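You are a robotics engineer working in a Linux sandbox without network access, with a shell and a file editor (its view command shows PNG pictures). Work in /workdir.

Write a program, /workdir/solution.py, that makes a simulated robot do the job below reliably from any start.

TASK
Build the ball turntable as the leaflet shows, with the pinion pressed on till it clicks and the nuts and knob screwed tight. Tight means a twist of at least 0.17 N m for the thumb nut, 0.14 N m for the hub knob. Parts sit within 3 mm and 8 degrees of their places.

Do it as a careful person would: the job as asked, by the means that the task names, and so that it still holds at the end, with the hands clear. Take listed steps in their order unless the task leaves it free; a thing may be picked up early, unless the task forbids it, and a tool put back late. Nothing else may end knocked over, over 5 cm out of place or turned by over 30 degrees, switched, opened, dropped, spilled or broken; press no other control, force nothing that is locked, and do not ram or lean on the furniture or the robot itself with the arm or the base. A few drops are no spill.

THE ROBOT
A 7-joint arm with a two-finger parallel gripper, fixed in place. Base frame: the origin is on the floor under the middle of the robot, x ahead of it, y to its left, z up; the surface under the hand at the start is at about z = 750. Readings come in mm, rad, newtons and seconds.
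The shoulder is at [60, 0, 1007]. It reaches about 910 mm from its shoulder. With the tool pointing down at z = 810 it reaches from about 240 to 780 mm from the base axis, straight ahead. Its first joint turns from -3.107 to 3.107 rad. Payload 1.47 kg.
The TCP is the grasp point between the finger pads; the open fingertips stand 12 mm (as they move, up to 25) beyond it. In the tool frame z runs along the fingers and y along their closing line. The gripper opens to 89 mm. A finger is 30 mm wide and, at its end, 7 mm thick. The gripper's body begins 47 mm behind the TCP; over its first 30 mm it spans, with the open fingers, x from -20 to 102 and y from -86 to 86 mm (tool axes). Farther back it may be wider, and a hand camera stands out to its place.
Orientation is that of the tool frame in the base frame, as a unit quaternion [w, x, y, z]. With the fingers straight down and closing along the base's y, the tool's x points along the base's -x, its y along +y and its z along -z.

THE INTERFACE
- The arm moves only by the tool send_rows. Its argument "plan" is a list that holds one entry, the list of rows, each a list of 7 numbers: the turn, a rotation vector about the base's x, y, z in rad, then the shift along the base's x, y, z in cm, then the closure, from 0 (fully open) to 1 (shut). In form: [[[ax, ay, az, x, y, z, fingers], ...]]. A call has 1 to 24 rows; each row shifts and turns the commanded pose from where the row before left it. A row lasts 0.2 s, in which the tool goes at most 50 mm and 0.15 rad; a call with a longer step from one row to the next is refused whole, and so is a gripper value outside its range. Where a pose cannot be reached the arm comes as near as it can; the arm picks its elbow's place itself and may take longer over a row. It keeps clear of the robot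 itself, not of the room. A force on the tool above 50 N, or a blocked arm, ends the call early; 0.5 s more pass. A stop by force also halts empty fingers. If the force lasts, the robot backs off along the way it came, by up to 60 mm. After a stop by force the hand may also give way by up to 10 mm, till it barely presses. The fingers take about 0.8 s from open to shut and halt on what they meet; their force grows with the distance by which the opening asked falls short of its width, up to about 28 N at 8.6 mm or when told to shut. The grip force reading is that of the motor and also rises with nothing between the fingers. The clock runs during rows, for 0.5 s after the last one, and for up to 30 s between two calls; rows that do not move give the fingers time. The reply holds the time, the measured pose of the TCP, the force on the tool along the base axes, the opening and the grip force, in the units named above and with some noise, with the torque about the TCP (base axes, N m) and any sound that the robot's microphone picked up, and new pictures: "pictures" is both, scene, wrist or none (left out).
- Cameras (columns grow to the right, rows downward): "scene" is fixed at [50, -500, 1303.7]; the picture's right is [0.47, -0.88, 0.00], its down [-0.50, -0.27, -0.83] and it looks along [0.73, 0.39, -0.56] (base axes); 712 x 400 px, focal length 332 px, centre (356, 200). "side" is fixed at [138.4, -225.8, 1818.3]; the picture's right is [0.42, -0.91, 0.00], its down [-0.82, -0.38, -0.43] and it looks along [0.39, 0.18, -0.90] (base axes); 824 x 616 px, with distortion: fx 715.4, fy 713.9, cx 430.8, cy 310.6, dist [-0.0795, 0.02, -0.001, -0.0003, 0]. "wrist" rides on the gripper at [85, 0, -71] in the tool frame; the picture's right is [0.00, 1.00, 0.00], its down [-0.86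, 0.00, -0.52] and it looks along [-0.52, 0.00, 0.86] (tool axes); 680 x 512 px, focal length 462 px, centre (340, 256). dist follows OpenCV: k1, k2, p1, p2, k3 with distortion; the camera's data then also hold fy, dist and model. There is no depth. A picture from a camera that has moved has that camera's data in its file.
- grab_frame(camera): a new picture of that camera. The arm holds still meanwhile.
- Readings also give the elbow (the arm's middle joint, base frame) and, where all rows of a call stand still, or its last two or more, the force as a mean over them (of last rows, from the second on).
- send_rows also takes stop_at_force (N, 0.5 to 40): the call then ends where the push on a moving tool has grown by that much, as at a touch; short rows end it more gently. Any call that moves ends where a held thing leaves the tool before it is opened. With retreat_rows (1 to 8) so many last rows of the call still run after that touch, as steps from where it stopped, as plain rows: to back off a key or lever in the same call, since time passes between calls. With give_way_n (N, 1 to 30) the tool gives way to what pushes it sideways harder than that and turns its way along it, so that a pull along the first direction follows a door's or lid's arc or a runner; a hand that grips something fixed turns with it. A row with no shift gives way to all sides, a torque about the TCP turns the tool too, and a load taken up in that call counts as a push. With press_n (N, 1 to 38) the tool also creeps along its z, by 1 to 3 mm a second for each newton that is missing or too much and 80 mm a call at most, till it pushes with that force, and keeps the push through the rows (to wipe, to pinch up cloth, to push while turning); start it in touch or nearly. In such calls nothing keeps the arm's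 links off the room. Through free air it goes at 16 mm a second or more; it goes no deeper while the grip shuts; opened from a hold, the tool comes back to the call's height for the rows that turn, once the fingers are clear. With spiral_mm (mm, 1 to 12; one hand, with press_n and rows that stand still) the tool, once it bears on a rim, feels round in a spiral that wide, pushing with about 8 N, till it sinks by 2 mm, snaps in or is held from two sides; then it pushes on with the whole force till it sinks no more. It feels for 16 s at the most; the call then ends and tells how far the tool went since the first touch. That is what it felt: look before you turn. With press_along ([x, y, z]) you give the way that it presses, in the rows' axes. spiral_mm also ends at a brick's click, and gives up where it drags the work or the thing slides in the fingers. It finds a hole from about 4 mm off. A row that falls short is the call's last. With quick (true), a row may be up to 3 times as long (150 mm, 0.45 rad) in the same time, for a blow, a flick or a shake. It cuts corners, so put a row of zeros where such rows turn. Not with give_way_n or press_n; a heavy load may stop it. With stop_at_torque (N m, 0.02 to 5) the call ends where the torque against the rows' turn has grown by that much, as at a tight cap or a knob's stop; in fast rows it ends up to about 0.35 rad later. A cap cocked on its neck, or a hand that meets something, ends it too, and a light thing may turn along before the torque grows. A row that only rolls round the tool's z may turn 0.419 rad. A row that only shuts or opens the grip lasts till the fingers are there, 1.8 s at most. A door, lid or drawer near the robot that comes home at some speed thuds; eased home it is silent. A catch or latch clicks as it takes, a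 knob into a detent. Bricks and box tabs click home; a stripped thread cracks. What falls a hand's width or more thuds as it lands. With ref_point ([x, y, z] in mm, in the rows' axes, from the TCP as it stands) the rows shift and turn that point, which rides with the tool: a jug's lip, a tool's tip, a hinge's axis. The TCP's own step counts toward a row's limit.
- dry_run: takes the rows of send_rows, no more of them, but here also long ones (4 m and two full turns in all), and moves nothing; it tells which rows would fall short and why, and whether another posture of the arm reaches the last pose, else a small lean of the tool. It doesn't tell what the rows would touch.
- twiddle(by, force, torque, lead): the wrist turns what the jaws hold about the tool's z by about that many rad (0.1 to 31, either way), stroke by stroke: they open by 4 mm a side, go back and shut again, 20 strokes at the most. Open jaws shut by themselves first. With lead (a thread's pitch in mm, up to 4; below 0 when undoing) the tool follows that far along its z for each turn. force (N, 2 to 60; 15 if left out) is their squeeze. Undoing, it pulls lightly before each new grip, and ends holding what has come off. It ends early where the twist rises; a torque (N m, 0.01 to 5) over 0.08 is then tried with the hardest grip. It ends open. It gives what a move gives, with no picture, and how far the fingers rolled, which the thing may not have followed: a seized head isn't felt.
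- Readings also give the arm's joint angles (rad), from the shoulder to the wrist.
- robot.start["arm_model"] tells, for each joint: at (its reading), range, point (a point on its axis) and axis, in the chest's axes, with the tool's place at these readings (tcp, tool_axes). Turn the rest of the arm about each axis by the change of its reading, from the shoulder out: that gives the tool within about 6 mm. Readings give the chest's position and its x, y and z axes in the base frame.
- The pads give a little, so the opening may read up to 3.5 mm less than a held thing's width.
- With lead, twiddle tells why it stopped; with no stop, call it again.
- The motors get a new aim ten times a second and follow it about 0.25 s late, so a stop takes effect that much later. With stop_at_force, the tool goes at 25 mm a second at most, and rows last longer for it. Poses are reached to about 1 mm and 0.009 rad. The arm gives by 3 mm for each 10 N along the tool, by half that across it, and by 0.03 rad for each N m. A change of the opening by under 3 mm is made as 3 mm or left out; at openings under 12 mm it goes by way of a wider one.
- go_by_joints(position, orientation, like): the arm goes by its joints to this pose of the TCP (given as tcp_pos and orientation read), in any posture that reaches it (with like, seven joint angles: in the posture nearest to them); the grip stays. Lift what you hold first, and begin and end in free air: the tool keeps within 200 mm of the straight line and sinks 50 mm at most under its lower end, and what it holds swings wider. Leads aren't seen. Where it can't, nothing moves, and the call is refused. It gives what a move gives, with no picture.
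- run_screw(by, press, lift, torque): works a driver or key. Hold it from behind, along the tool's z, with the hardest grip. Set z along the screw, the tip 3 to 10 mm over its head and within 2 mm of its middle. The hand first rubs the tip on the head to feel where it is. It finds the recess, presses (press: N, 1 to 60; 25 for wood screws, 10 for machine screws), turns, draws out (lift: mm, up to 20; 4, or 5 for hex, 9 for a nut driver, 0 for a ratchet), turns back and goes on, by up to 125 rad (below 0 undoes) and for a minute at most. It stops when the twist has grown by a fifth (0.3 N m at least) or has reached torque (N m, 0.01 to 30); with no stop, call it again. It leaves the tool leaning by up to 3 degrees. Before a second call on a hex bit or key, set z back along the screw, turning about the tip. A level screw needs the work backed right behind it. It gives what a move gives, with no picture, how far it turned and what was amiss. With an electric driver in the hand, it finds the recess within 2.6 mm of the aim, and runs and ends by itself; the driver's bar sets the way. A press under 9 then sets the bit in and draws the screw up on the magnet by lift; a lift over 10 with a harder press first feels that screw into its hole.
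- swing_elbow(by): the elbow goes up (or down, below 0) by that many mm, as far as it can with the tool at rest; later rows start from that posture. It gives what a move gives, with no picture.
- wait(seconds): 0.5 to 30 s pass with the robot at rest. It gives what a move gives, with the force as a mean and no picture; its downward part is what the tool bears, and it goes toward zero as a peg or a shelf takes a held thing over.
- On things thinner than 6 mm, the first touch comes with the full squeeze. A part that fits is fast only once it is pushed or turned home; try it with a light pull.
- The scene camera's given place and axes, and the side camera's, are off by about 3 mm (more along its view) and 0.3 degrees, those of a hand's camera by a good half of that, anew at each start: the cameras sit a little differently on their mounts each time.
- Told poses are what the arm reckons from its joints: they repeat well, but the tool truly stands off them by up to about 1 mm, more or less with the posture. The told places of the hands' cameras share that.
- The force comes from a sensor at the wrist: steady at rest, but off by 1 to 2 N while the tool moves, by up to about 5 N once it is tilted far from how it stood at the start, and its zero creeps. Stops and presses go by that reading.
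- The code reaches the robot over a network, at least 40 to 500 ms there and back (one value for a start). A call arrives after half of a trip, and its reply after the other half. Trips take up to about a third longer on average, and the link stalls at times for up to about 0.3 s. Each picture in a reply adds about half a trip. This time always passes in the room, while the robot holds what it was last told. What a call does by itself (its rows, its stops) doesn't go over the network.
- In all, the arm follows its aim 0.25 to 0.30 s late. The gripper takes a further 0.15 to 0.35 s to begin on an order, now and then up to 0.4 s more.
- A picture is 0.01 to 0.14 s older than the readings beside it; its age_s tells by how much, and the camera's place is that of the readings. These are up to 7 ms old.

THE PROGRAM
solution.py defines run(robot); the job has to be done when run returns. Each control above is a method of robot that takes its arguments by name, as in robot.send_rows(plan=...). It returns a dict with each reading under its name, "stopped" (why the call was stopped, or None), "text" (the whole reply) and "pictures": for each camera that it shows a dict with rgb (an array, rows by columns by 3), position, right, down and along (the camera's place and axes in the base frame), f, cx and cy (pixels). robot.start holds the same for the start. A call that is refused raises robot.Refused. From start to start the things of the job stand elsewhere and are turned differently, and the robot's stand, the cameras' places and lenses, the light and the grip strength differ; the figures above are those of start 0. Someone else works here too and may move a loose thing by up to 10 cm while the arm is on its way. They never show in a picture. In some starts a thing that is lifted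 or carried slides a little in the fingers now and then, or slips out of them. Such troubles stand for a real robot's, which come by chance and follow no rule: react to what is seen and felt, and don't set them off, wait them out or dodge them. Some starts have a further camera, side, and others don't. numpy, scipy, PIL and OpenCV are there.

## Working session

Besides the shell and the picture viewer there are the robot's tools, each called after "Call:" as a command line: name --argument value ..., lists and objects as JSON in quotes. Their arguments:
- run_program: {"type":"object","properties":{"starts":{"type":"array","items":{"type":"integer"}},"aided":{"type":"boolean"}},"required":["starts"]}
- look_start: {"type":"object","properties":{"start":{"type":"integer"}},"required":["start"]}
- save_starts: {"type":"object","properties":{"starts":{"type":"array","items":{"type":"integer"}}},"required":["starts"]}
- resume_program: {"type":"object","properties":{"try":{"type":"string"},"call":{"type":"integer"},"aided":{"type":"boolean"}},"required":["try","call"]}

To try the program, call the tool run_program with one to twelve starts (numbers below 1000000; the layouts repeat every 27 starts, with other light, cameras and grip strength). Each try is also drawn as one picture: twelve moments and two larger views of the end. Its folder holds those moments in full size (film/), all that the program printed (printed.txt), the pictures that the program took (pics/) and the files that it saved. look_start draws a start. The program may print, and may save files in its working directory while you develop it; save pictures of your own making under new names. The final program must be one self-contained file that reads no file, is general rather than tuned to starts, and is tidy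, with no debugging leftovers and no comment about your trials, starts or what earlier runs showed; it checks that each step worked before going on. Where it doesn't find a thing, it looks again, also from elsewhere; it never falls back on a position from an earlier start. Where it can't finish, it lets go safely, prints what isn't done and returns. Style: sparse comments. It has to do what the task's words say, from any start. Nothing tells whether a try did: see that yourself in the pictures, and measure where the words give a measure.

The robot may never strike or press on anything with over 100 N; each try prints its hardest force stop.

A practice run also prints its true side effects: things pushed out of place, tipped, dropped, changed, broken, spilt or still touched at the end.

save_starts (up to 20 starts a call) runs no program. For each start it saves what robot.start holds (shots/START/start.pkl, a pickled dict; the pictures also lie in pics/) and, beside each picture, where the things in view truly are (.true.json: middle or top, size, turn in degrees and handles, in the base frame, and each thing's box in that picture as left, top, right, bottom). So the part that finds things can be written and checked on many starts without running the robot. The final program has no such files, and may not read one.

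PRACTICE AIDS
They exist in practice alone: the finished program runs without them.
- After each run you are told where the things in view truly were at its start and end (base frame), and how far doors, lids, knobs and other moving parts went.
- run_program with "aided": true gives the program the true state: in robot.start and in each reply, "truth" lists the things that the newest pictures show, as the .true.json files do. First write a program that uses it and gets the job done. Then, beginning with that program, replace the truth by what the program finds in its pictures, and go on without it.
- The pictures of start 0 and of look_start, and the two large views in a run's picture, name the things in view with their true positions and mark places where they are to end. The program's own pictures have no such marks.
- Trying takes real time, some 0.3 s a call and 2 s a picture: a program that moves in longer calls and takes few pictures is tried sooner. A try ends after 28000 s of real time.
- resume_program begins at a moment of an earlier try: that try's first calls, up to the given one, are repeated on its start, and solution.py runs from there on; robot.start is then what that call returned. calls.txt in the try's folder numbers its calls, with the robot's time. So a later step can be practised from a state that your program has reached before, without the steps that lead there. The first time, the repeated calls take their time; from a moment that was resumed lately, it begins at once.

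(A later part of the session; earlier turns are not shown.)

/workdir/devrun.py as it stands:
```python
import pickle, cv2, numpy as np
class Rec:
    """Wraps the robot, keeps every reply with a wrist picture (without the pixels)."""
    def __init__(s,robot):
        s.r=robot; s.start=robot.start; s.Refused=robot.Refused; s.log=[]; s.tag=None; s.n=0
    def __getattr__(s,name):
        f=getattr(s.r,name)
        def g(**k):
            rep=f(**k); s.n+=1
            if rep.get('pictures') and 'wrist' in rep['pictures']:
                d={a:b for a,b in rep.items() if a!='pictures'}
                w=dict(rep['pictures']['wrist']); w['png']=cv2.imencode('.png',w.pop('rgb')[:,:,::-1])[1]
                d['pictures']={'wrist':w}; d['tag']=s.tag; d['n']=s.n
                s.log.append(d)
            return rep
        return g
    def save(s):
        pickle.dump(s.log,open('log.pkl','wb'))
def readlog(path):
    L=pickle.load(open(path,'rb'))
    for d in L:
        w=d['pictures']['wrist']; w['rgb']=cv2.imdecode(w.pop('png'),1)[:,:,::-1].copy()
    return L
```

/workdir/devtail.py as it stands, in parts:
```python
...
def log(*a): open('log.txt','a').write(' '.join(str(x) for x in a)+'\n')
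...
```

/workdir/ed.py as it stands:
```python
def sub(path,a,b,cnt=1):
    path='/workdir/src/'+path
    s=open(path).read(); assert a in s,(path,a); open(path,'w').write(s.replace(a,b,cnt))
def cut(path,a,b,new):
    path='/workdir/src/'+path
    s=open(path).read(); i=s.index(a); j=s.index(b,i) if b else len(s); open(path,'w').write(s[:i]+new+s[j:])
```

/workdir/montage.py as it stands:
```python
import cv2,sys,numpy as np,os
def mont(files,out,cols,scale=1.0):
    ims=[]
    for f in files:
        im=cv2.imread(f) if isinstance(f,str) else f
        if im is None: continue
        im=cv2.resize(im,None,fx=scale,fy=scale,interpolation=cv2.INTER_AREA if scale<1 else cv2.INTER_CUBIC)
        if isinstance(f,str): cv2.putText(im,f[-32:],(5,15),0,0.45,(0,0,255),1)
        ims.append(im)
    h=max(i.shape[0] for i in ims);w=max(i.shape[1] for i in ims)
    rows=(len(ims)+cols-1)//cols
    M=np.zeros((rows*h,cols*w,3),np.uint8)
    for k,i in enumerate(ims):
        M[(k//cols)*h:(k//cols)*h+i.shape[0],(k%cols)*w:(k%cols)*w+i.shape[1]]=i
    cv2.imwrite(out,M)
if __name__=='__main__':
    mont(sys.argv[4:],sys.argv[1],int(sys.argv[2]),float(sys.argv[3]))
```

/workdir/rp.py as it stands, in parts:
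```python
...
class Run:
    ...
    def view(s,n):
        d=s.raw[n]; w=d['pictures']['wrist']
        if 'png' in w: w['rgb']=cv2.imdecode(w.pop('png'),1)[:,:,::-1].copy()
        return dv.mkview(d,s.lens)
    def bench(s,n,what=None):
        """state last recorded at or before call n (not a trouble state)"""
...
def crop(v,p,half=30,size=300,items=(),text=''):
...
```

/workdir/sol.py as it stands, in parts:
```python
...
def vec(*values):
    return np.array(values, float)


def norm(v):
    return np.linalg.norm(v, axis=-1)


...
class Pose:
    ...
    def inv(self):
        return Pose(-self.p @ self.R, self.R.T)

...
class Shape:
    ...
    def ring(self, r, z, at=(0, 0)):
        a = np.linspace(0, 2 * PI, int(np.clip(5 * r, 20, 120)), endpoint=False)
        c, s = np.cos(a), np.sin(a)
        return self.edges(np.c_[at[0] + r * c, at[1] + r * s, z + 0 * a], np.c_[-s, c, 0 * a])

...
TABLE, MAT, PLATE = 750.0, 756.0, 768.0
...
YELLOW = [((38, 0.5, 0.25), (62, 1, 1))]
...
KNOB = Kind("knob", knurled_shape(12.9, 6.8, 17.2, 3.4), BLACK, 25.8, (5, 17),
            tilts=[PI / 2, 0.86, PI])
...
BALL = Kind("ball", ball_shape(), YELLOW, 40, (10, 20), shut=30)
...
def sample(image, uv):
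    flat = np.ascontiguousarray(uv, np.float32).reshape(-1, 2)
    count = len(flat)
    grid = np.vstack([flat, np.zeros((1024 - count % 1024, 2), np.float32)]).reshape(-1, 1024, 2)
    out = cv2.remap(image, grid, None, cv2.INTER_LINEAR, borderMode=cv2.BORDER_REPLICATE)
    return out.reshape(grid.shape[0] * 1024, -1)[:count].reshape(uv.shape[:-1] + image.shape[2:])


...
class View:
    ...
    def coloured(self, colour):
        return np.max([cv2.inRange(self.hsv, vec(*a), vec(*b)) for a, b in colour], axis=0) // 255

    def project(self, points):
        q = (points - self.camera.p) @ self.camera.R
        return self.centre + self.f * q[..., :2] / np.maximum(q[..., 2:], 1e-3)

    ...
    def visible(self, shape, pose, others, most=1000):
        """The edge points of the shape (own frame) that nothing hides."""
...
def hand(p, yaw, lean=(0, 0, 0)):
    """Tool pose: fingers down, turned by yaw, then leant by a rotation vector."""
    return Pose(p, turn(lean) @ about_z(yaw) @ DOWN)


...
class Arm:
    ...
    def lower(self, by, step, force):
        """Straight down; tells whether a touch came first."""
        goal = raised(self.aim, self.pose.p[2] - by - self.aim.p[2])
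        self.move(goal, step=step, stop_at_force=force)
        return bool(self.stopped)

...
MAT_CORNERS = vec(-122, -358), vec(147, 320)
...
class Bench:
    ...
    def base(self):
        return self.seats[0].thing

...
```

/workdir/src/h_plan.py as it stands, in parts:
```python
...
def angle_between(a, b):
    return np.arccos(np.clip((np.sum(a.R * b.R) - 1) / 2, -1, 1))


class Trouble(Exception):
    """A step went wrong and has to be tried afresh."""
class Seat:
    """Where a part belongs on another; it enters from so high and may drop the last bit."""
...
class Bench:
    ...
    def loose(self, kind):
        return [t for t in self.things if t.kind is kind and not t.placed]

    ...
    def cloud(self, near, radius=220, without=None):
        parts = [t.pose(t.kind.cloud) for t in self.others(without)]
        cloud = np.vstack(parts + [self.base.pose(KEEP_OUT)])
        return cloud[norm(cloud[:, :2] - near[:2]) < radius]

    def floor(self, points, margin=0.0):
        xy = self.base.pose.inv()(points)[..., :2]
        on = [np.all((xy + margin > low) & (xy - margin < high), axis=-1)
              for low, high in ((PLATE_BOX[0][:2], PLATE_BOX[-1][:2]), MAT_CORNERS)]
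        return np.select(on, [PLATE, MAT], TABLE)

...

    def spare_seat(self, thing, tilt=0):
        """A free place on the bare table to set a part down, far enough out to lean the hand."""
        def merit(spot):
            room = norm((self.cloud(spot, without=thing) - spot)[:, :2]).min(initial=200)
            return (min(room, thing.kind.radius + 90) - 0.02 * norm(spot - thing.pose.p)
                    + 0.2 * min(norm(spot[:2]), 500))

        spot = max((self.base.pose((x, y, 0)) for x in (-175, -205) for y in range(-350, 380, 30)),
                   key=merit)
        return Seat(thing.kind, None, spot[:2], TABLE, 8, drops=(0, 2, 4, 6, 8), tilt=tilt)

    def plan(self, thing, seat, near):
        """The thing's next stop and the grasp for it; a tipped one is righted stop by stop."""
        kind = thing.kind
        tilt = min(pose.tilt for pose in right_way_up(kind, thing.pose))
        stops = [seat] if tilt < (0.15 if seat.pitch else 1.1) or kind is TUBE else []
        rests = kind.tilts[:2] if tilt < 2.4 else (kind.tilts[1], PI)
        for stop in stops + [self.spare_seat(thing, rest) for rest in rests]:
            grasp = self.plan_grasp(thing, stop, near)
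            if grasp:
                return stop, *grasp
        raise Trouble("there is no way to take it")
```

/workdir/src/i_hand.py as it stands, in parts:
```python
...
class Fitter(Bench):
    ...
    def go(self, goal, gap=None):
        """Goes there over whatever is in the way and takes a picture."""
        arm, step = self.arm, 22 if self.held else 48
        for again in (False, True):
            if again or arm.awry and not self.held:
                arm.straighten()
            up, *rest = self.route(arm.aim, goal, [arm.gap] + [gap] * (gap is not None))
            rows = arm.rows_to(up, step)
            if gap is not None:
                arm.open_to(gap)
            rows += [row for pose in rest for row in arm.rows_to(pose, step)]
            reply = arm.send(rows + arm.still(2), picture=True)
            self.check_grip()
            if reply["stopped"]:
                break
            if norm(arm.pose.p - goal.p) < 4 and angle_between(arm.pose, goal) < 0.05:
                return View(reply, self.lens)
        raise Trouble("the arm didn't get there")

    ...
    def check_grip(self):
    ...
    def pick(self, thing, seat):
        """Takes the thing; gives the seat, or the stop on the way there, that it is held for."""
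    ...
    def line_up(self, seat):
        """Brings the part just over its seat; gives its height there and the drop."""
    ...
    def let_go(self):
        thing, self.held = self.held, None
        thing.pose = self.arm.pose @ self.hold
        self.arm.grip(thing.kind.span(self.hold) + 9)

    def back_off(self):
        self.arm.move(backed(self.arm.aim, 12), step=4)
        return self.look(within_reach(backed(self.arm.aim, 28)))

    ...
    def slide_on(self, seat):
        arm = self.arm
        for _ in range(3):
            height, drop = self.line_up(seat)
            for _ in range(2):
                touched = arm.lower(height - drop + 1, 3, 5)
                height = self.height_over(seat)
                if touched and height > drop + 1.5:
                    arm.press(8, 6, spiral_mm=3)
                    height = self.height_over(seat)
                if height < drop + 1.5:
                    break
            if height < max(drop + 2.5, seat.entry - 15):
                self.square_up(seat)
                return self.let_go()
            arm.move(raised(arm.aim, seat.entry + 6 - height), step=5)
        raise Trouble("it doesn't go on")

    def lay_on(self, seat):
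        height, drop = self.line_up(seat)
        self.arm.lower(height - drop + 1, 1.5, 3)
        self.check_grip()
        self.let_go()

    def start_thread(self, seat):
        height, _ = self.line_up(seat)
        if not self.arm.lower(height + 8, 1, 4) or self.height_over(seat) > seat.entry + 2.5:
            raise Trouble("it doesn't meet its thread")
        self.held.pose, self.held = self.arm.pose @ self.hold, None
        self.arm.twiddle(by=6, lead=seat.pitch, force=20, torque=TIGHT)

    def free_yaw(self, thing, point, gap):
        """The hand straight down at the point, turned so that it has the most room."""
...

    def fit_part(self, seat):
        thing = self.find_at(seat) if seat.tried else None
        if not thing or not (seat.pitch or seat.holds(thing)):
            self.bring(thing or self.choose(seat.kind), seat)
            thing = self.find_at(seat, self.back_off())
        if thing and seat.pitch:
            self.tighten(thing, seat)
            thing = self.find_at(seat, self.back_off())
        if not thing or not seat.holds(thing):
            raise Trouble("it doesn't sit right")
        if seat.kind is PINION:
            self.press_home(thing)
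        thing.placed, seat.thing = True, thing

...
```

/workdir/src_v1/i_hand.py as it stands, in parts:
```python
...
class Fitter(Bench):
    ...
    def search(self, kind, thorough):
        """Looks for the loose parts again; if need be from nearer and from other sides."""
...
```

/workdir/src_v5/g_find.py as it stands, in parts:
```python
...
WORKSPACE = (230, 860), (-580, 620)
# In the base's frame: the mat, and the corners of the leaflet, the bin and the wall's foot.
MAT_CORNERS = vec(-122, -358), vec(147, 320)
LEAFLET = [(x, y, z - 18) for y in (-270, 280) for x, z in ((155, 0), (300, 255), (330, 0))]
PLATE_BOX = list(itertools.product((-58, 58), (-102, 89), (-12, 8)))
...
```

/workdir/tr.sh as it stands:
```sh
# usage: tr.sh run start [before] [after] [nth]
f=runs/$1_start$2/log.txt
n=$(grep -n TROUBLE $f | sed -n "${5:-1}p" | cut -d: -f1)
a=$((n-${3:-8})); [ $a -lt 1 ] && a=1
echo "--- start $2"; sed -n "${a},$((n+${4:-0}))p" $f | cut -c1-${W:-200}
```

View /workdir/pics/x.png

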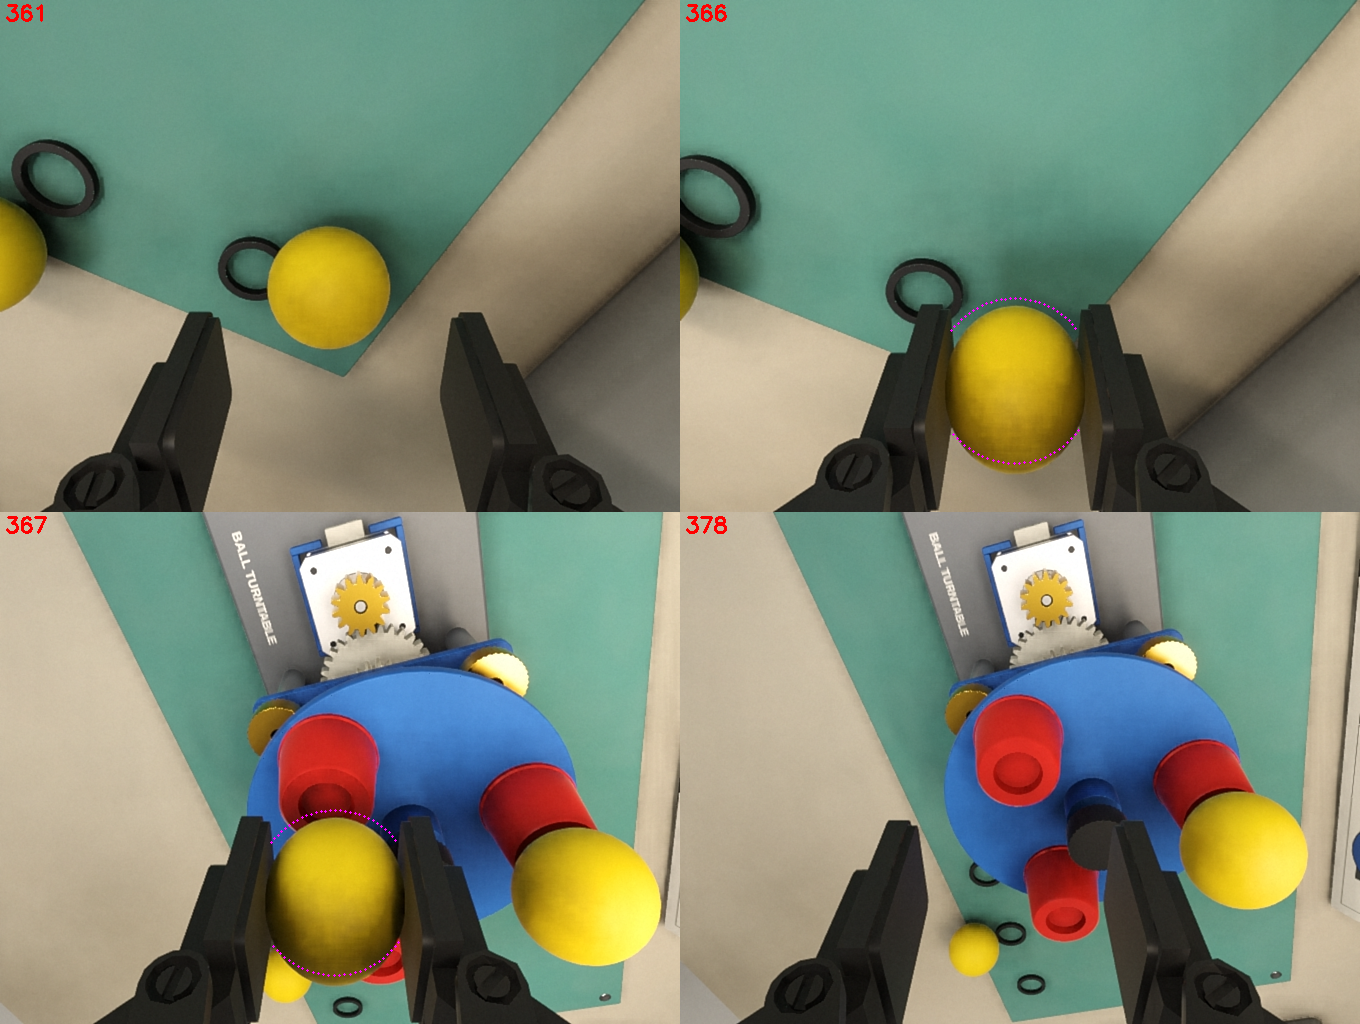

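```bash
cd /workdir && cat > v.py <<'EOF'
from rp import *
import glob,re
for d in sorted(glob.glob('runs/02[8]_start*')+glob.glob('runs/030_start*')):
    run,s=d[5:8],d.split('start')[1]; r=Run(run,s); L=open(d+'/log.txt').read().split('\n')
    cur=''
    for i,l in enumerate(L):
        if l.startswith('=='): cur=l[3:]
        if cur=='ball' and 'stop_at=3' in l:
            j=max(k for k in range(i) if ' pic ' in L[k]); n=int(L[j].split()[0][1:]); v=r.view(n)
            st=[x for x in r.states if x['n']==n and x['hold'] is not None][0]; hold=Pose(*st['hold'])
            po=v.tool@hold; pts,tan=v.visible(BALL.shape,po,()); uv=v.project(po(pts)); c=v.project(po(BALL.middle)[None])[0]
            m=v.coloured(YELLOW); col=m[:,int(c[0])]; y=int(c[1]); a=y
            while a>0 and col[a]: a-=1
            b=y
            while b<511 and col[b]: b+=1
            k=v.f/((po(BALL.middle)-v.eye)@v.camera.R[:,2])
            pl=[x for x in L[:i] if 'plan' in x][-1]; g=[x for x in L[:i] if 'stop_at=6' in x][-1]
            vv=lambda t:np.array([float(x) for x in re.search(r'\[(.*?)\]',t).group(1).split()])
            F0=vv(L[i-2].split(' F ')[1]); F=vv(l.split(' F ')[1])
            print(run,s,'hold',hold.p.round(1),f'top {(a-uv[:,1].min())/k:5.1f} bot {(b-uv[:,1].max())/k:5.1f}','err',(vv(g)-vv(pl)).round(1),'dF',(F-F0).round(1),'z',vv(l)[2],'STOP' in l,'gap',v.gap)
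EOF
python3 v.py
```

```text
028 124 hold [ 0.8  0.  34. ] top   0.4 bot  -3.7 err [-0.6 -0.6 -0.4] dF [-0.2 -0.6  0.1] z 906.5 False gap 34.5
028 124 hold [-0.5  0.  33.8] top  -0.6 bot  -0.6 err [ 0.7 -0.9 -0.2] dF [0.4 0.3 0.2] z 905.8 False gap 34.8
028 124 hold [-1.   0.  33.7] top  -0.0 bot  -0.2 err [ 0.9  0.8 -0.8] dF [-0.2  0.2  0.3] z 905.3 False gap 34.8
028 125 hold [ 1.9  0.  34.1] top   1.3 bot   1.5 err [-1.9 -0.5 -0.4] dF [ 0.2 -0.1 -0.1] z 906.7 False gap 34.3
028 125 hold [-0.2  0.  35.1] top   0.2 bot   0.0 err [-0.3  0.4  0.5] dF [-0.5 -0.2 -0.1] z 908.1 False gap 34.0
028 126 hold [-2.3  0.  34. ] top   2.6 bot   0.0 err [-0.5  2.2 -0.4] dF [-0.5  0.2  0.6] z 906.1 False gap 34.4
028 126 hold [-0.9  0.  34.2] top   1.3 bot   2.4 err [-0.1  1.7 -0.3] dF [-0.1  0.2  0. ] z 905.8 False gap 34.4
028 126 hold [-2.   0.  33.6] top  -0.1 bot  -0.6 err [-1.2  1.7 -0.6] dF [ 0.6  0.  -0.3] z 905.5 False gap 34.4
028 127 hold [-0.9  0.  34.3] top   2.4 bot  -1.8 err [ 1.  -0.1 -0.1] dF [ 0.2  0.  -0.4] z 907.2 False gap 34.6
028 127 hold [-7.2  0.  34. ] top   0.3 bot   0.3 err [ 2.2  0.  -0.5] dF [-0.2  0.1  0.1] z 905.9 False gap 34.6
028 127 hold [-1.5 -0.  33.7] top   0.1 bot  -0.0 err [ 3.  -0.2 -0.8] dF [-0.1  0.   0.1] z 905.9 False gap 35.0
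028 128 hold [-0.8  0.  34.7] top   0.1 bot  -0.1 err [ 1.  -0.1  0.2] dF [0.1 0.2 0.1] z 907.1 False gap 33.8
028 128 hold [-0.7  0.  34.2] top   0.4 bot   0.5 err [ 0.8  0.1 -0.4] dF [-0.1 -0.2  0.1] z 907.4 False gap 33.8
028 128 hold [-0.6  0.  33.7] top  -0.1 bot  -0.7 err [ 0.5  0.2 -1.2] dF [ 0.4  0.2 -0.1] z 906.1 False gap 33.8
028 129 hold [-0.9 -0.  34.3] top  -0.3 bot  -5.9 err [ 1.5  1.4 -0.4] dF [ 0.  -0.1 -0.1] z 906.3 False gap 34.4
028 129 hold [-2.4  0.  34.2] top  -0.5 bot  -0.3 err [ 1.5  1.8 -0.2] dF [ 0.  -0.3 -0.1] z 906.9 False gap 33.9
028 129 hold [-2.4  0.  33.7] top  -0.3 bot  -0.3 err [ 2.2  1.  -1. ] dF [ 0.2 -0.1  0.1] z 906.8 False gap 33.9
028 131 hold [ 0.8 -0.  34.4] top  -0.1 bot  -0.7 err [ 0.4 -0.8 -0.3] dF [0.  0.3 0.2] z 907.1 False gap 34.0
028 131 hold [-0.3  0.  34.5] top  -0.5 bot  -0.9 err [ 1.  -1.   0.1] dF [0.  0.  0.2] z 907.2 False gap 34.0
028 131 hold [-0.7 -0.  34.1] top   0.3 bot   0.3 err [ 0.9 -2.   1.5] dF [ 0.  -0.1 -0.7] z 906.8 False gap 34.0
028 132 hold [-0.2  0.  34.6] top   0.5 bot   0.1 err [-0.6  0.2  0.2] dF [ 0.4  0.4 -0.1] z 907.9 False gap 34.1
028 132 hold [ 0.3  0.  34.6] top  -0.1 bot  -0.2 err [ 0.  -0.4  0.4] dF [-0.4  0.  -0.1] z 908.1 False gap 34.1
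028 132 hold [ 3.1  0.  33.3] top  -0.1 bot  -1.0 err [ 1.  -1.4 -0.5] dF [ 0.5  0.  -0.1] z 905.5 False gap 34.1
028 133 hold [ 0.7  0.  34.7] top  -0.0 bot   0.2 err [ 0.3 -0.6  0.2] dF [ 0.2 -0.1  0.2] z 908.0 False gap 34.0
028 133 hold [ 0.2  0.  34.6] top  -0.1 bot   0.1 err [ 0.6 -1.5  0.1] dF [ 0.1 -0.3  0. ] z 907.0 False gap 34.0
028 133 hold [ 0.   0.  33.6] top  -0.6 bot  10.8 err [ 0.2  0.  -0.9] dF [0.3 0.1 0.2] z 905.1 False gap 34.0
028 134 hold [-8.   0.  35.3] top  -0.3 bot  -0.8 err [ 0.4 -1.8  0.9] dF [ 0.  -0.4  0.1] z 908.0 False gap 34.7
028 134 hold [ 0.7  0.  35.4] top  -0.9 bot  -0.8 err [-0.1 -0.8  1. ] dF [ 0.   0.2 -0.2] z 908.5 False gap 34.7
028 134 hold [ 0.5  0.  34.2] top   0.3 bot   0.4 err [-0.3 -0.6 -0.4] dF [ 0.1  0.2 -0.1] z 907.1 False gap 34.7
028 135 hold [-0.6 -0.  33.7] top   0.1 bot  -4.5 err [ 1.5 -0.2 -0.7] dF [-0.1  0.1  0. ] z 904.7 False gap 34.0
028 135 hold [ 1.   0.  32.4] top  -0.4 bot  -0.5 err [ 1.1  0.  -2. ] dF [-0.2  0.   0.1] z 903.2 False gap 34.0
028 135 hold [ 0.7  0.  32.3] top   0.1 bot  -0.3 err [ 1.8 -0.4 -2.5] dF [ 0.2 -0.4 -0.1] z 903.3 False gap 34.0
030 128 hold [-0.3 -0.  34. ] top  -0.2 bot  -0.7 err [ 0.9 -1.  -0.6] dF [0.1 0.  0.2] z 906.8 False gap 33.8
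030 128 hold [-1.6 -0.  33.6] top   0.1 bot  -0.1 err [ 0.6 -2.1 -0.9] dF [ 0.1 -0.3  0.1] z 905.9 False gap 33.8
030 128 hold [ 0.7  0.  33.8] top   0.0 bot  -0.4 err [ 0.  -1.2 -0.7] dF [ 0.1  0.1 -0.1] z 906.1 False gap 33.8
030 130 hold [ 0.3 -0.  33.9] top  -1.4 bot  -1.7 err [ 1.1 -2.2 -0.4] dF [0.1 0.1 0.1] z 907.0 False gap 34.8
030 130 hold [-1.3  0.  33.5] top   1.6 bot   2.4 err [ 2.7 -2.1 -1. ] dF [ 0.3 -0.3 -0.2] z 906.2 False gap 34.5
030 130 hold [ 0.4  0.  34.4] top  -0.0 bot  -0.4 err [-0.7 -0.2 -0.1] dF [0. 0. 0.] z 907.4 False gap 34.8
030 136 hold [-0.8  0.  34.4] top   1.8 bot  -2.5 err [ 1.1  0.9 -0.1] dF [ 0.2 -0.1  0. ] z 906.1 False gap 34.1
030 136 hold [-2.6  0.  33.7] top  -0.3 bot  -0.3 err [ 2.5  0.9 -0.9] dF [ 0.   0.  -0.1] z 905.3 False gap 34.4
030 136 hold [-3.1  0.  33.1] top  -0.2 bot  -0.6 err [ 2.5  1.6 -1.2] dF [ 0.1  0.  -0.1] z 905.9 False gap 34.1
030 137 hold [-2.2 -0.  35.2] top  -0.2 bot   0.1 err [-2.4 -0.7  0.7] dF [0. 0. 0.] z 909.3 False gap 34.0
030 137 hold [ 1.7  0.  34.8] top  -0.6 bot  -0.8 err [-1.9 -0.2  0.4] dF [-0.3  0.1 -0.2] z 908.1 False gap 34.3
030 137 hold [ 2.5 -0.  34.4] top   0.1 bot  -0.1 err [-2.8  0.8  0.2] dF [-0.1  0.1  0. ] z 908.1 False gap 34.0
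030 138 hold [-0.4 -0.  33.5] top   0.8 bot  -0.7 err [-3.2  2.4 -1.2] dF [0.3 0.  0.4] z 905.3 False gap 34.5
030 138 hold [ 0.7  0.  34.7] top  -0.2 bot  -0.4 err [-0.6 -0.4  0.3] dF [0.4 0.4 0.1] z 908.2 False gap 34.5
030 138 hold [ 1.2  0.  34.3] top  -0.2 bot  -0.6 err [-1.3 -0.8 -0.2] dF [ 0.1 -0.4  1. ] z 907.5 False gap 34.5
030 139 hold [ 0.4  0.  34. ] top  -0.2 bot  -0.8 err [ 0.7  0.1 -0.4] dF [ 0.   0.2 -0.1] z 906.3 False gap 33.9
030 139 hold [-1.9  0.  33.6] top   0.2 bot   0.2 err [ 1.6  1.1 -0.9] dF [0.1 0.  0.1] z 904.1 False gap 33.9
030 139 hold [-1.8  0.  32.4] top   0.1 bot  -0.1 err [ 2.6  0.7 -1.8] dF [-0.1 -0.1  0. ] z 903.5 False gap 33.9
030 140 hold [-1.9  0.  34.2] top   0.1 bot   0.3 err [0.6 2.3 0.4] dF [ 0.   0.3 -0.6] z 907.1 False gap 34.3
030 140 hold [-1.6  0.  34.3] top   1.2 bot   1.7 err [ 0.2  1.7 -0.3] dF [0.1 0.2 0. ] z 906.8 False gap 34.3
030 140 hold [-1.6  0.  33.6] top   0.0 bot   0.2 err [ 1.1  2.  -0.3] dF [ 0.2 -0.1 -0.1] z 906.0 False gap 34.3
030 141 hold [-5.9  0.  33.7] top  -0.3 bot  -0.7 err [ 0.1  0.3 -0.6] dF [ 0.3 -0.4  0. ] z 906.4 False gap 34.8
030 141 hold [-1.4  0.  33.3] top   0.2 bot   0.1 err [ 0.8  1.5 -1.1] dF [ 0.7  0.2 -0.1] z 905.9 False gap 34.8
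030 141 hold [-1.4  0.  34. ] top   3.4 bot   5.3 err [ 0.9  1.6 -0.4] dF [-0.4 -0.1 -0.6] z 906.7 False gap 34.8
030 142 hold [-0.6  0.  34.4] top   0.1 bot  -4.6 err [ 0.6 -1.  -0.3] dF [ 0.  -0.1  0.1] z 906.3 False gap 34.0
030 142 hold [ 0.4  0.  33.6] top  -0.1 bot  -0.2 err [ 1.1 -1.4 -0.3] dF [ 0.   0.1 -0.1] z 905.8 False gap 34.3
030 142 hold [-0.1 -0.  33.5] top  -0.1 bot  -0.4 err [ 0.2  0.2 -1.1] dF [-0.3  0.   0. ] z 905.0 False gap 34.0
030 143 hold [ 0.4  0.  33.8] top  -0.0 bot  -0.6 err [-2.5  0.7 -1. ] dF [-0.4  0.3 -0.2] z 906.0 False gap 34.4
030 143 hold [ 1.2  0.  33.7] top   1.3 bot   1.7 err [-1.2  0.4 -0.6] dF [ 0.1 -0.4 -0.2] z 906.2 False gap 34.4
030 143 hold [-0.2  0.  33.1] top  -0.2 bot  -0.7 err [-1.7  1.2 -1.3] dF [ 0.6 -0.4  0.2] z 904.4 False gap 34.4
030 152 hold [-0.3 -0.  34.2] top   0.9 bot   1.2 err [-0.7  0.2 -0.6] dF [-0.5 -0.6 -0.2] z 905.9 False gap 34.5
030 152 hold [-0.7  0.  34.4] top   4.1 bot   7.1 err [ 0.8  0.1 -0.3] dF [ 0.3 -0.3  0. ] z 905.9 False gap 34.5
030 179 hold [-1.4  0.  34.4] top   1.2 bot  -0.2 err [-0.6  1.1 -0.1] dF [0.2 0.1 0.1] z 906.3 False gap 34.5
030 179 hold [-0.1  0.  35. ] top  -0.3 bot  -0.4 err [-0.3  0.2  0.6] dF [ 0.2 -0.1 -0.1] z 907.5 False gap 34.8
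```

```bash
cd /workdir && cat > v.py <<'EOF'
from rp import *
import glob,re
rows={}
for d in sorted(glob.glob('runs/02[478]_start*')+glob.glob('runs/030_start*')):
    run,s=d[5:8],d.split('start')[1]
    try: r=Run(run,s)
    except Exception as e: continue
    st=[x for x in r.states if x['what']=='list_parts'][0]; T=st['things']; base=Pose(T[0][1],T[0][2])
    for name,p,R,placed,m in T:
        if name=='ball':
            mid=Pose(p,R)(BALL.middle); q=base.inv()(mid); dist=min(*(q[:2]-MAT_CORNERS[0]),*(MAT_CORNERS[1]-q[:2]))
            if abs(dist)<12: rows.setdefault(int(s)%27,[]).append(f'{s}:{dist:.1f}(z{mid[2]:.0f})')
for k in sorted(rows): print(k,*rows[k])
r=Run('030',179); b=r.bench(9); ims=[]
for n in (5,6):
    v=r.view(n)
    xs,ys=np.meshgrid(np.arange(-150,-30,.25),np.arange(-330,-120,.25),indexing='ij')
    uv=v.project(b.base.pose(np.stack([xs,ys,0*xs-9],-1))); im=sample(v.raw[:,:,::-1].copy(),uv).copy()
    for y in (-157,-222,-287): cv2.circle(im,(int((y+330)*4),int((-88+150)*4)),3,(0,0,255),-1)
    ims.append(im)
mont(ims,'pics/x.png',1)
EOF
python3 v.py
```

```text
0 108:1.1(z775) 135:1.4(z775)
4 112:8.0(z775) 112:10.3(z775) 139:8.2(z776) 139:10.4(z776)
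5 113:5.9(z776) 140:5.6(z774)
10 118:3.5(z777)
12 120:0.7(z775)
13 121:8.3(z776)
15 123:11.7(z773)
17 125:0.3(z777) 152:0.7(z775) 179:0.7(z775)
18 126:4.6(z774)
20 101:10.2(z776) 128:10.5(z777) 128:10.8(z776)
21 102:9.2(z776) 129:9.1(z776)
22 103:8.9(z776) 130:7.4(z776) 130:7.8(z776)
24 105:1.1(z783) 132:0.5(z776)
25 106:6.3(z776) 133:5.7(z776)
26 107:7.0(z775) 134:3.1(z777)
```

View /workdir/pics/x.png

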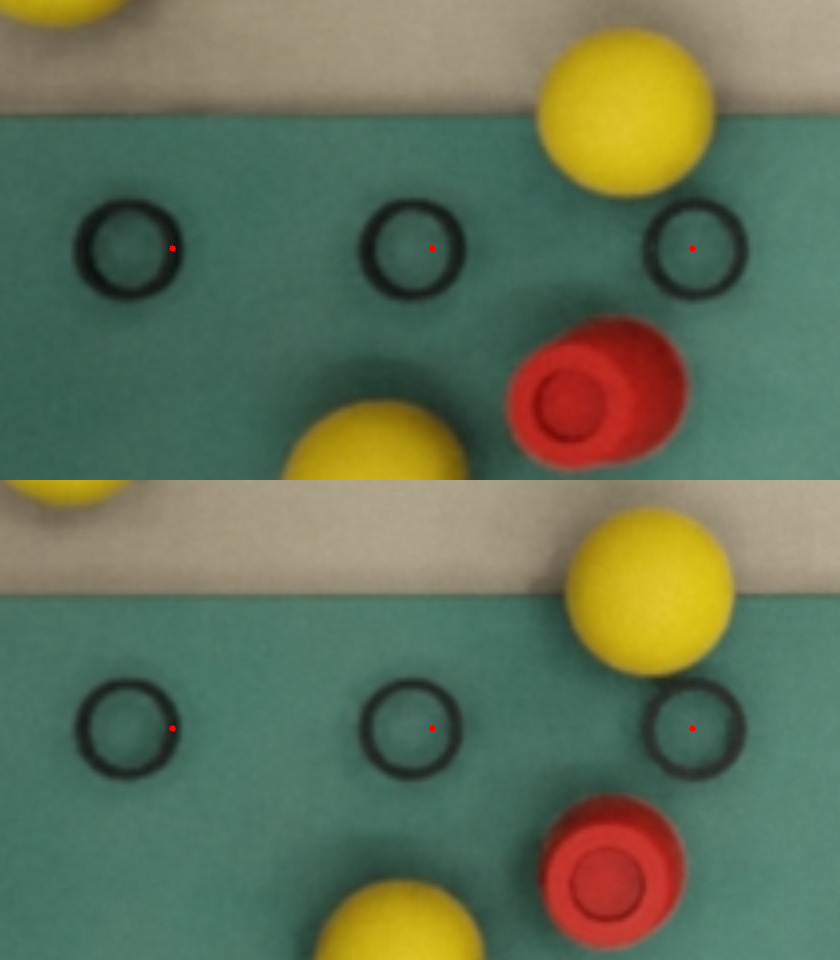

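```bash
cd /workdir && grep -l "ball: it slipped" runs/*/printed.txt; cat > e.py <<'EOF'
from ed import *
sub('g_find.py',"""# In the base's frame: the mat, and the corners of the leaflet, the bin and the wall's foot.
MAT_CORNERS = vec(-122, -358), vec(147, 320)
""","""# In the base's frame: the mat and its rings for the balls; the corners of leaflet, bin and wall.
MAT_CORNERS = vec(-122, -358), vec(147, 320)
RINGS = [(-88, y, -11) for y in (-156.5, -227, -297.5)]
""")
cut('h_plan.py','    def spare_seat','    def plan(','''    def spare_seat(self, thing, tilt=0):
        """A free ring for a ball; for other parts bare table, far enough out to lean the hand."""
        def merit(spot):
            room = norm((self.cloud(spot, without=thing) - spot)[:, :2]).min(initial=200)
            return (min(room, thing.kind.radius + 90) - 0.02 * norm(spot - thing.pose.p)
                    + 0.2 * min(norm(spot[:2]), 500))

        bare = [(x, y, TABLE - PLATE) for x in (-175, -205) for y in range(-350, 380, 30)]
        spot = max(self.base.pose(RINGS if thing.kind is BALL else bare), key=merit)
        return Seat(thing.kind, None, spot[:2], spot[2], 8, drops=(0, 2, 4, 6, 8), tilt=tilt)

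''')
sub('i_hand.py',"""angle_between(arm.pose, goal) < 0.05:
""","""angle_between(arm.pose, goal) < 0.05:
                arm.aim = Pose(arm.pose.p, goal.R)
""")
sub('i_hand.py',"""        height, drop = self.line_up(seat)
        self.arm.lower(height - drop + 1, 1.5, 3)
        self.check_grip()
        self.let_go()
""","""        height, _ = self.line_up(seat)
        touched = self.arm.lower(height + 16, 1.5, 3)
        self.check_grip()
        if not touched:
            raise Trouble("it finds nothing to rest on")
        self.let_go()
""")
sub('i_hand.py',"""    def fit_part(self, seat):
""","""    def secure_balls(self):
        \"\"\"A ball on the brink of the mat would roll off the table, so it goes into a ring.\"\"\"
        for ball in self.loose(BALL):
            if self.floor(ball.middle, 2) > self.floor(ball.middle, -2):
                self.lay_on(self.pick(ball, self.spare_seat(ball)))
                self.back_off()

    def fit_part(self, seat):
        if seat.kind is not BALL:
            self.secure_balls()
""")
EOF
python3 e.py && sh mk.sh && python3 lint.py; for s in 128 137 138 140; do W=170 sh tr.sh 030 $s 7 0 1; done; W=170 sh tr.sh 030 137 7 0 2;  W=170 sh tr.sh 030 140 7 0 2
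```

```text
runs/015_start21/printed.txt
1700 sol.py
unused def run
unused def __call__
unused def __matmul__
--- start 128
DONE motor t=137 cpu=37
== double gear
  #48  10  pic t=140 [666.5 192.9 832.9] F [ 0.  -0.3 -0.3] gap 88.5  
    meas double gear [667.1 241.9 756.9] t[-0.  0.] y-1.1 tilt 0.00 m 0.64
    plan [667.1 241.9 789.9] t[-0.  0.] y-46.1 INV 38 
  #49  13  pic t=145 [667.8 242.5 811.9] F [ 0.1  0.  -0.2] gap 37.6  
    MISS double gear [667.1 241.9 756.6] t[-0.  0.] y-1.0 tilt 0.00 m 0.34
TROUBLE in approach it isn't where it was seen
--- start 137
  #110  4 stop_at=6  t=264 [674.6 237.9 813.4] F [ 0.   0.2 -0.1] gap 29.9  
  #111  2   t=265 [674.6 237.9 813.4] F [-0.1  0.3 -0.3] gap 11.6  
  #112  2 stop_at=15  t=266 [675.  238.  824.2] F [-0.1  0.1 -0.3] gap 11.6  
  #113  3  pic t=267 [674.6 238.2 839.3] F [-0.1  0.  -0.2] gap 11.6  
    hold [ 5.9  0.1 57.6] sup 0.76 n 71 world [676.5 244.  781.7] t[ 0.2 -0.4] y0.3
  #114  21  pic t=271 [586.7  83.  906.2] F [-0.2  0.5 -0.1] gap 0.0 STOP row 13: the held thing left the tool heard=thud
  #115  4   t=272 [586.8  83.  906.3] F [ 0.   0.4 -0.1] gap 0.0  
TROUBLE in check_grip it slipped out of the fingers
--- start 138
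    at_seat knob [-0.2 -0.1 -0.1] [579.9 140.3 859.8] t[-0.6  0.6] y0.5 m 0.56
DONE knob t=1026 cpu=122
== ball stand
  #268  11  pic t=1029 [504.7 -24.5 839.1] F [ 0.6  0.  -0.3] gap 88.8  
    MISS ball stand [539.3 -75.3 756.5] t[ 0. -0.] y0.1 tilt 0.00 m 0.00 0.00 0.00 0.00
  #269  22  pic t=1035 [525.2 -77.9 855. ] F [ 0.2  0.1 -0.5] gap 88.8  
    MISS ball stand [521.6 -59.1 756.6] t[0. 0.] y0.1 tilt 0.00 m 0.00 0.00 0.00 0.00
TROUBLE in approach it isn't where it was seen
--- start 140
    plan [512.6 358.2 785.4] t[0. 0.] y149.7 INV 59.9 
  #30  1   t=110 [512.  357.2 821.2] F [-0.1  0.1  0.3] gap 60.1  
  #31  4 stop_at=6  t=113 [512.4 356.6 785.9] F [-0.2  0.   0.1] gap 60.1  
  #32  2   t=115 [512.5 357.2 786.5] F [-0.1  0.3  0.2] gap 42.0  
  #33  2 stop_at=15  t=116 [512.  356.5 795.6] F [ 0.   0.2 -1.7] gap 42.0  
  #34  3  pic t=118 [512.4 356.8 811.3] F [-0.2  0.2 -0.2] gap 31.7 STOP row 3: the held thing left the tool 
  #35  4   t=120 [512.4 356.8 811.2] F [ 0.   0.2 -0.1] gap 0.0  
TROUBLE in check_grip it slipped out of the fingers
--- start 137
DONE platter t=873 cpu=167
== knob
  #254  7  pic t=877 [ 660.5 -129.1  880. ] F [-0.2 -0.1 -0.4] gap 88.4  
    meas knob [681.6 -83.8 754.4] t[6.7 0.2] y0.1 tilt 0.12 m 0.37 0.37 0.10 0.35 0.02
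    plan [672.7 -87.4 784.6] t[6.7 0.2] y-179.9 INV 43.8 
  #255  16  pic t=886 [673.4 -89.9 807.1] F [-0.3  0.  -0.3] gap 44.0  
    MISS knob [681.9 -84.2 756.4] t[ 6.1 -1.1] y0.0 tilt 0.12 m 0.20 0.18 0.01 0.20 0.08
TROUBLE in approach it isn't where it was seen
--- start 140
DONE double gear t=252 cpu=86
== pinion
  #76  11  pic t=256 [350.5 133.6 824.1] F [-0.2  0.   0.4] gap 88.9  
    meas pinion [350.8 183.3 749.7] t[-0.  0.] y9.1 tilt 0.00 m 0.77 0.77 0.14
    plan [351.7 192.3 778.2] t[-0.  0.] y-95.9 INV 38 
  #77  9  pic t=261 [351.7 192.1 798.7] F [-0.2  0.   0.4] gap 38.5  
    MISS pinion [350.8 183.3 749.5] t[0. 0.] y9.1 tilt 0.00 m 0.40 0.40 0.07
TROUBLE in approach it isn't where it was seen
```

```bash
cd /workdir && for a in "128 1" "140 2" "137 2"; do set -- $a; W=150 sh tr.sh 030 $1 0 22 $2 | grep -E "start|meas|MISS"; done; cat > v.py <<'EOF'
from rp import *
r=Run('030',137); b=r.bench(254,'measure'); t=[t for t in b.things if t.kind is KNOB][0]
ims=[crop(r.view(n),t.middle,28,400,[(KNOB.shape,t.pose)],str(n)) for n in (254,255)]
ims+=[crop(r.view(n),t.middle,28,400,[],str(n)) for n in (254,255)]
mont(ims,'pics/x.png',4)
EOF
python3 v.py
```

```text
--- start 128
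    meas double gear [580.7 232.9 756.6] t[-0. -0.] y0.7 tilt 0.00 m 0.64
    meas double gear [580.7 233.  756.2] t[ 0. -0.] y0.7 tilt 0.00 m 0.64
--- start 140
    meas pinion [388.2 114.4 749.6] t[-0.  0.] y21.4 tilt 0.00 m 0.76 0.73 0.16
    meas pinion [388.3 114.4 750. ] t[0. 0.] y21.5 tilt 0.00 m 0.72 0.72 0.18
--- start 137
    meas knob [684.7  -3.6 755. ] t[-0.  0.] y0.0 tilt 0.00 m 0.39 0.39 0.05 0.38 0.01
    meas knob [684.7  -3.7 755.5] t[-0. -0.] y0.1 tilt 0.00 m 0.50 0.50 0.15 0.20 0.15
```

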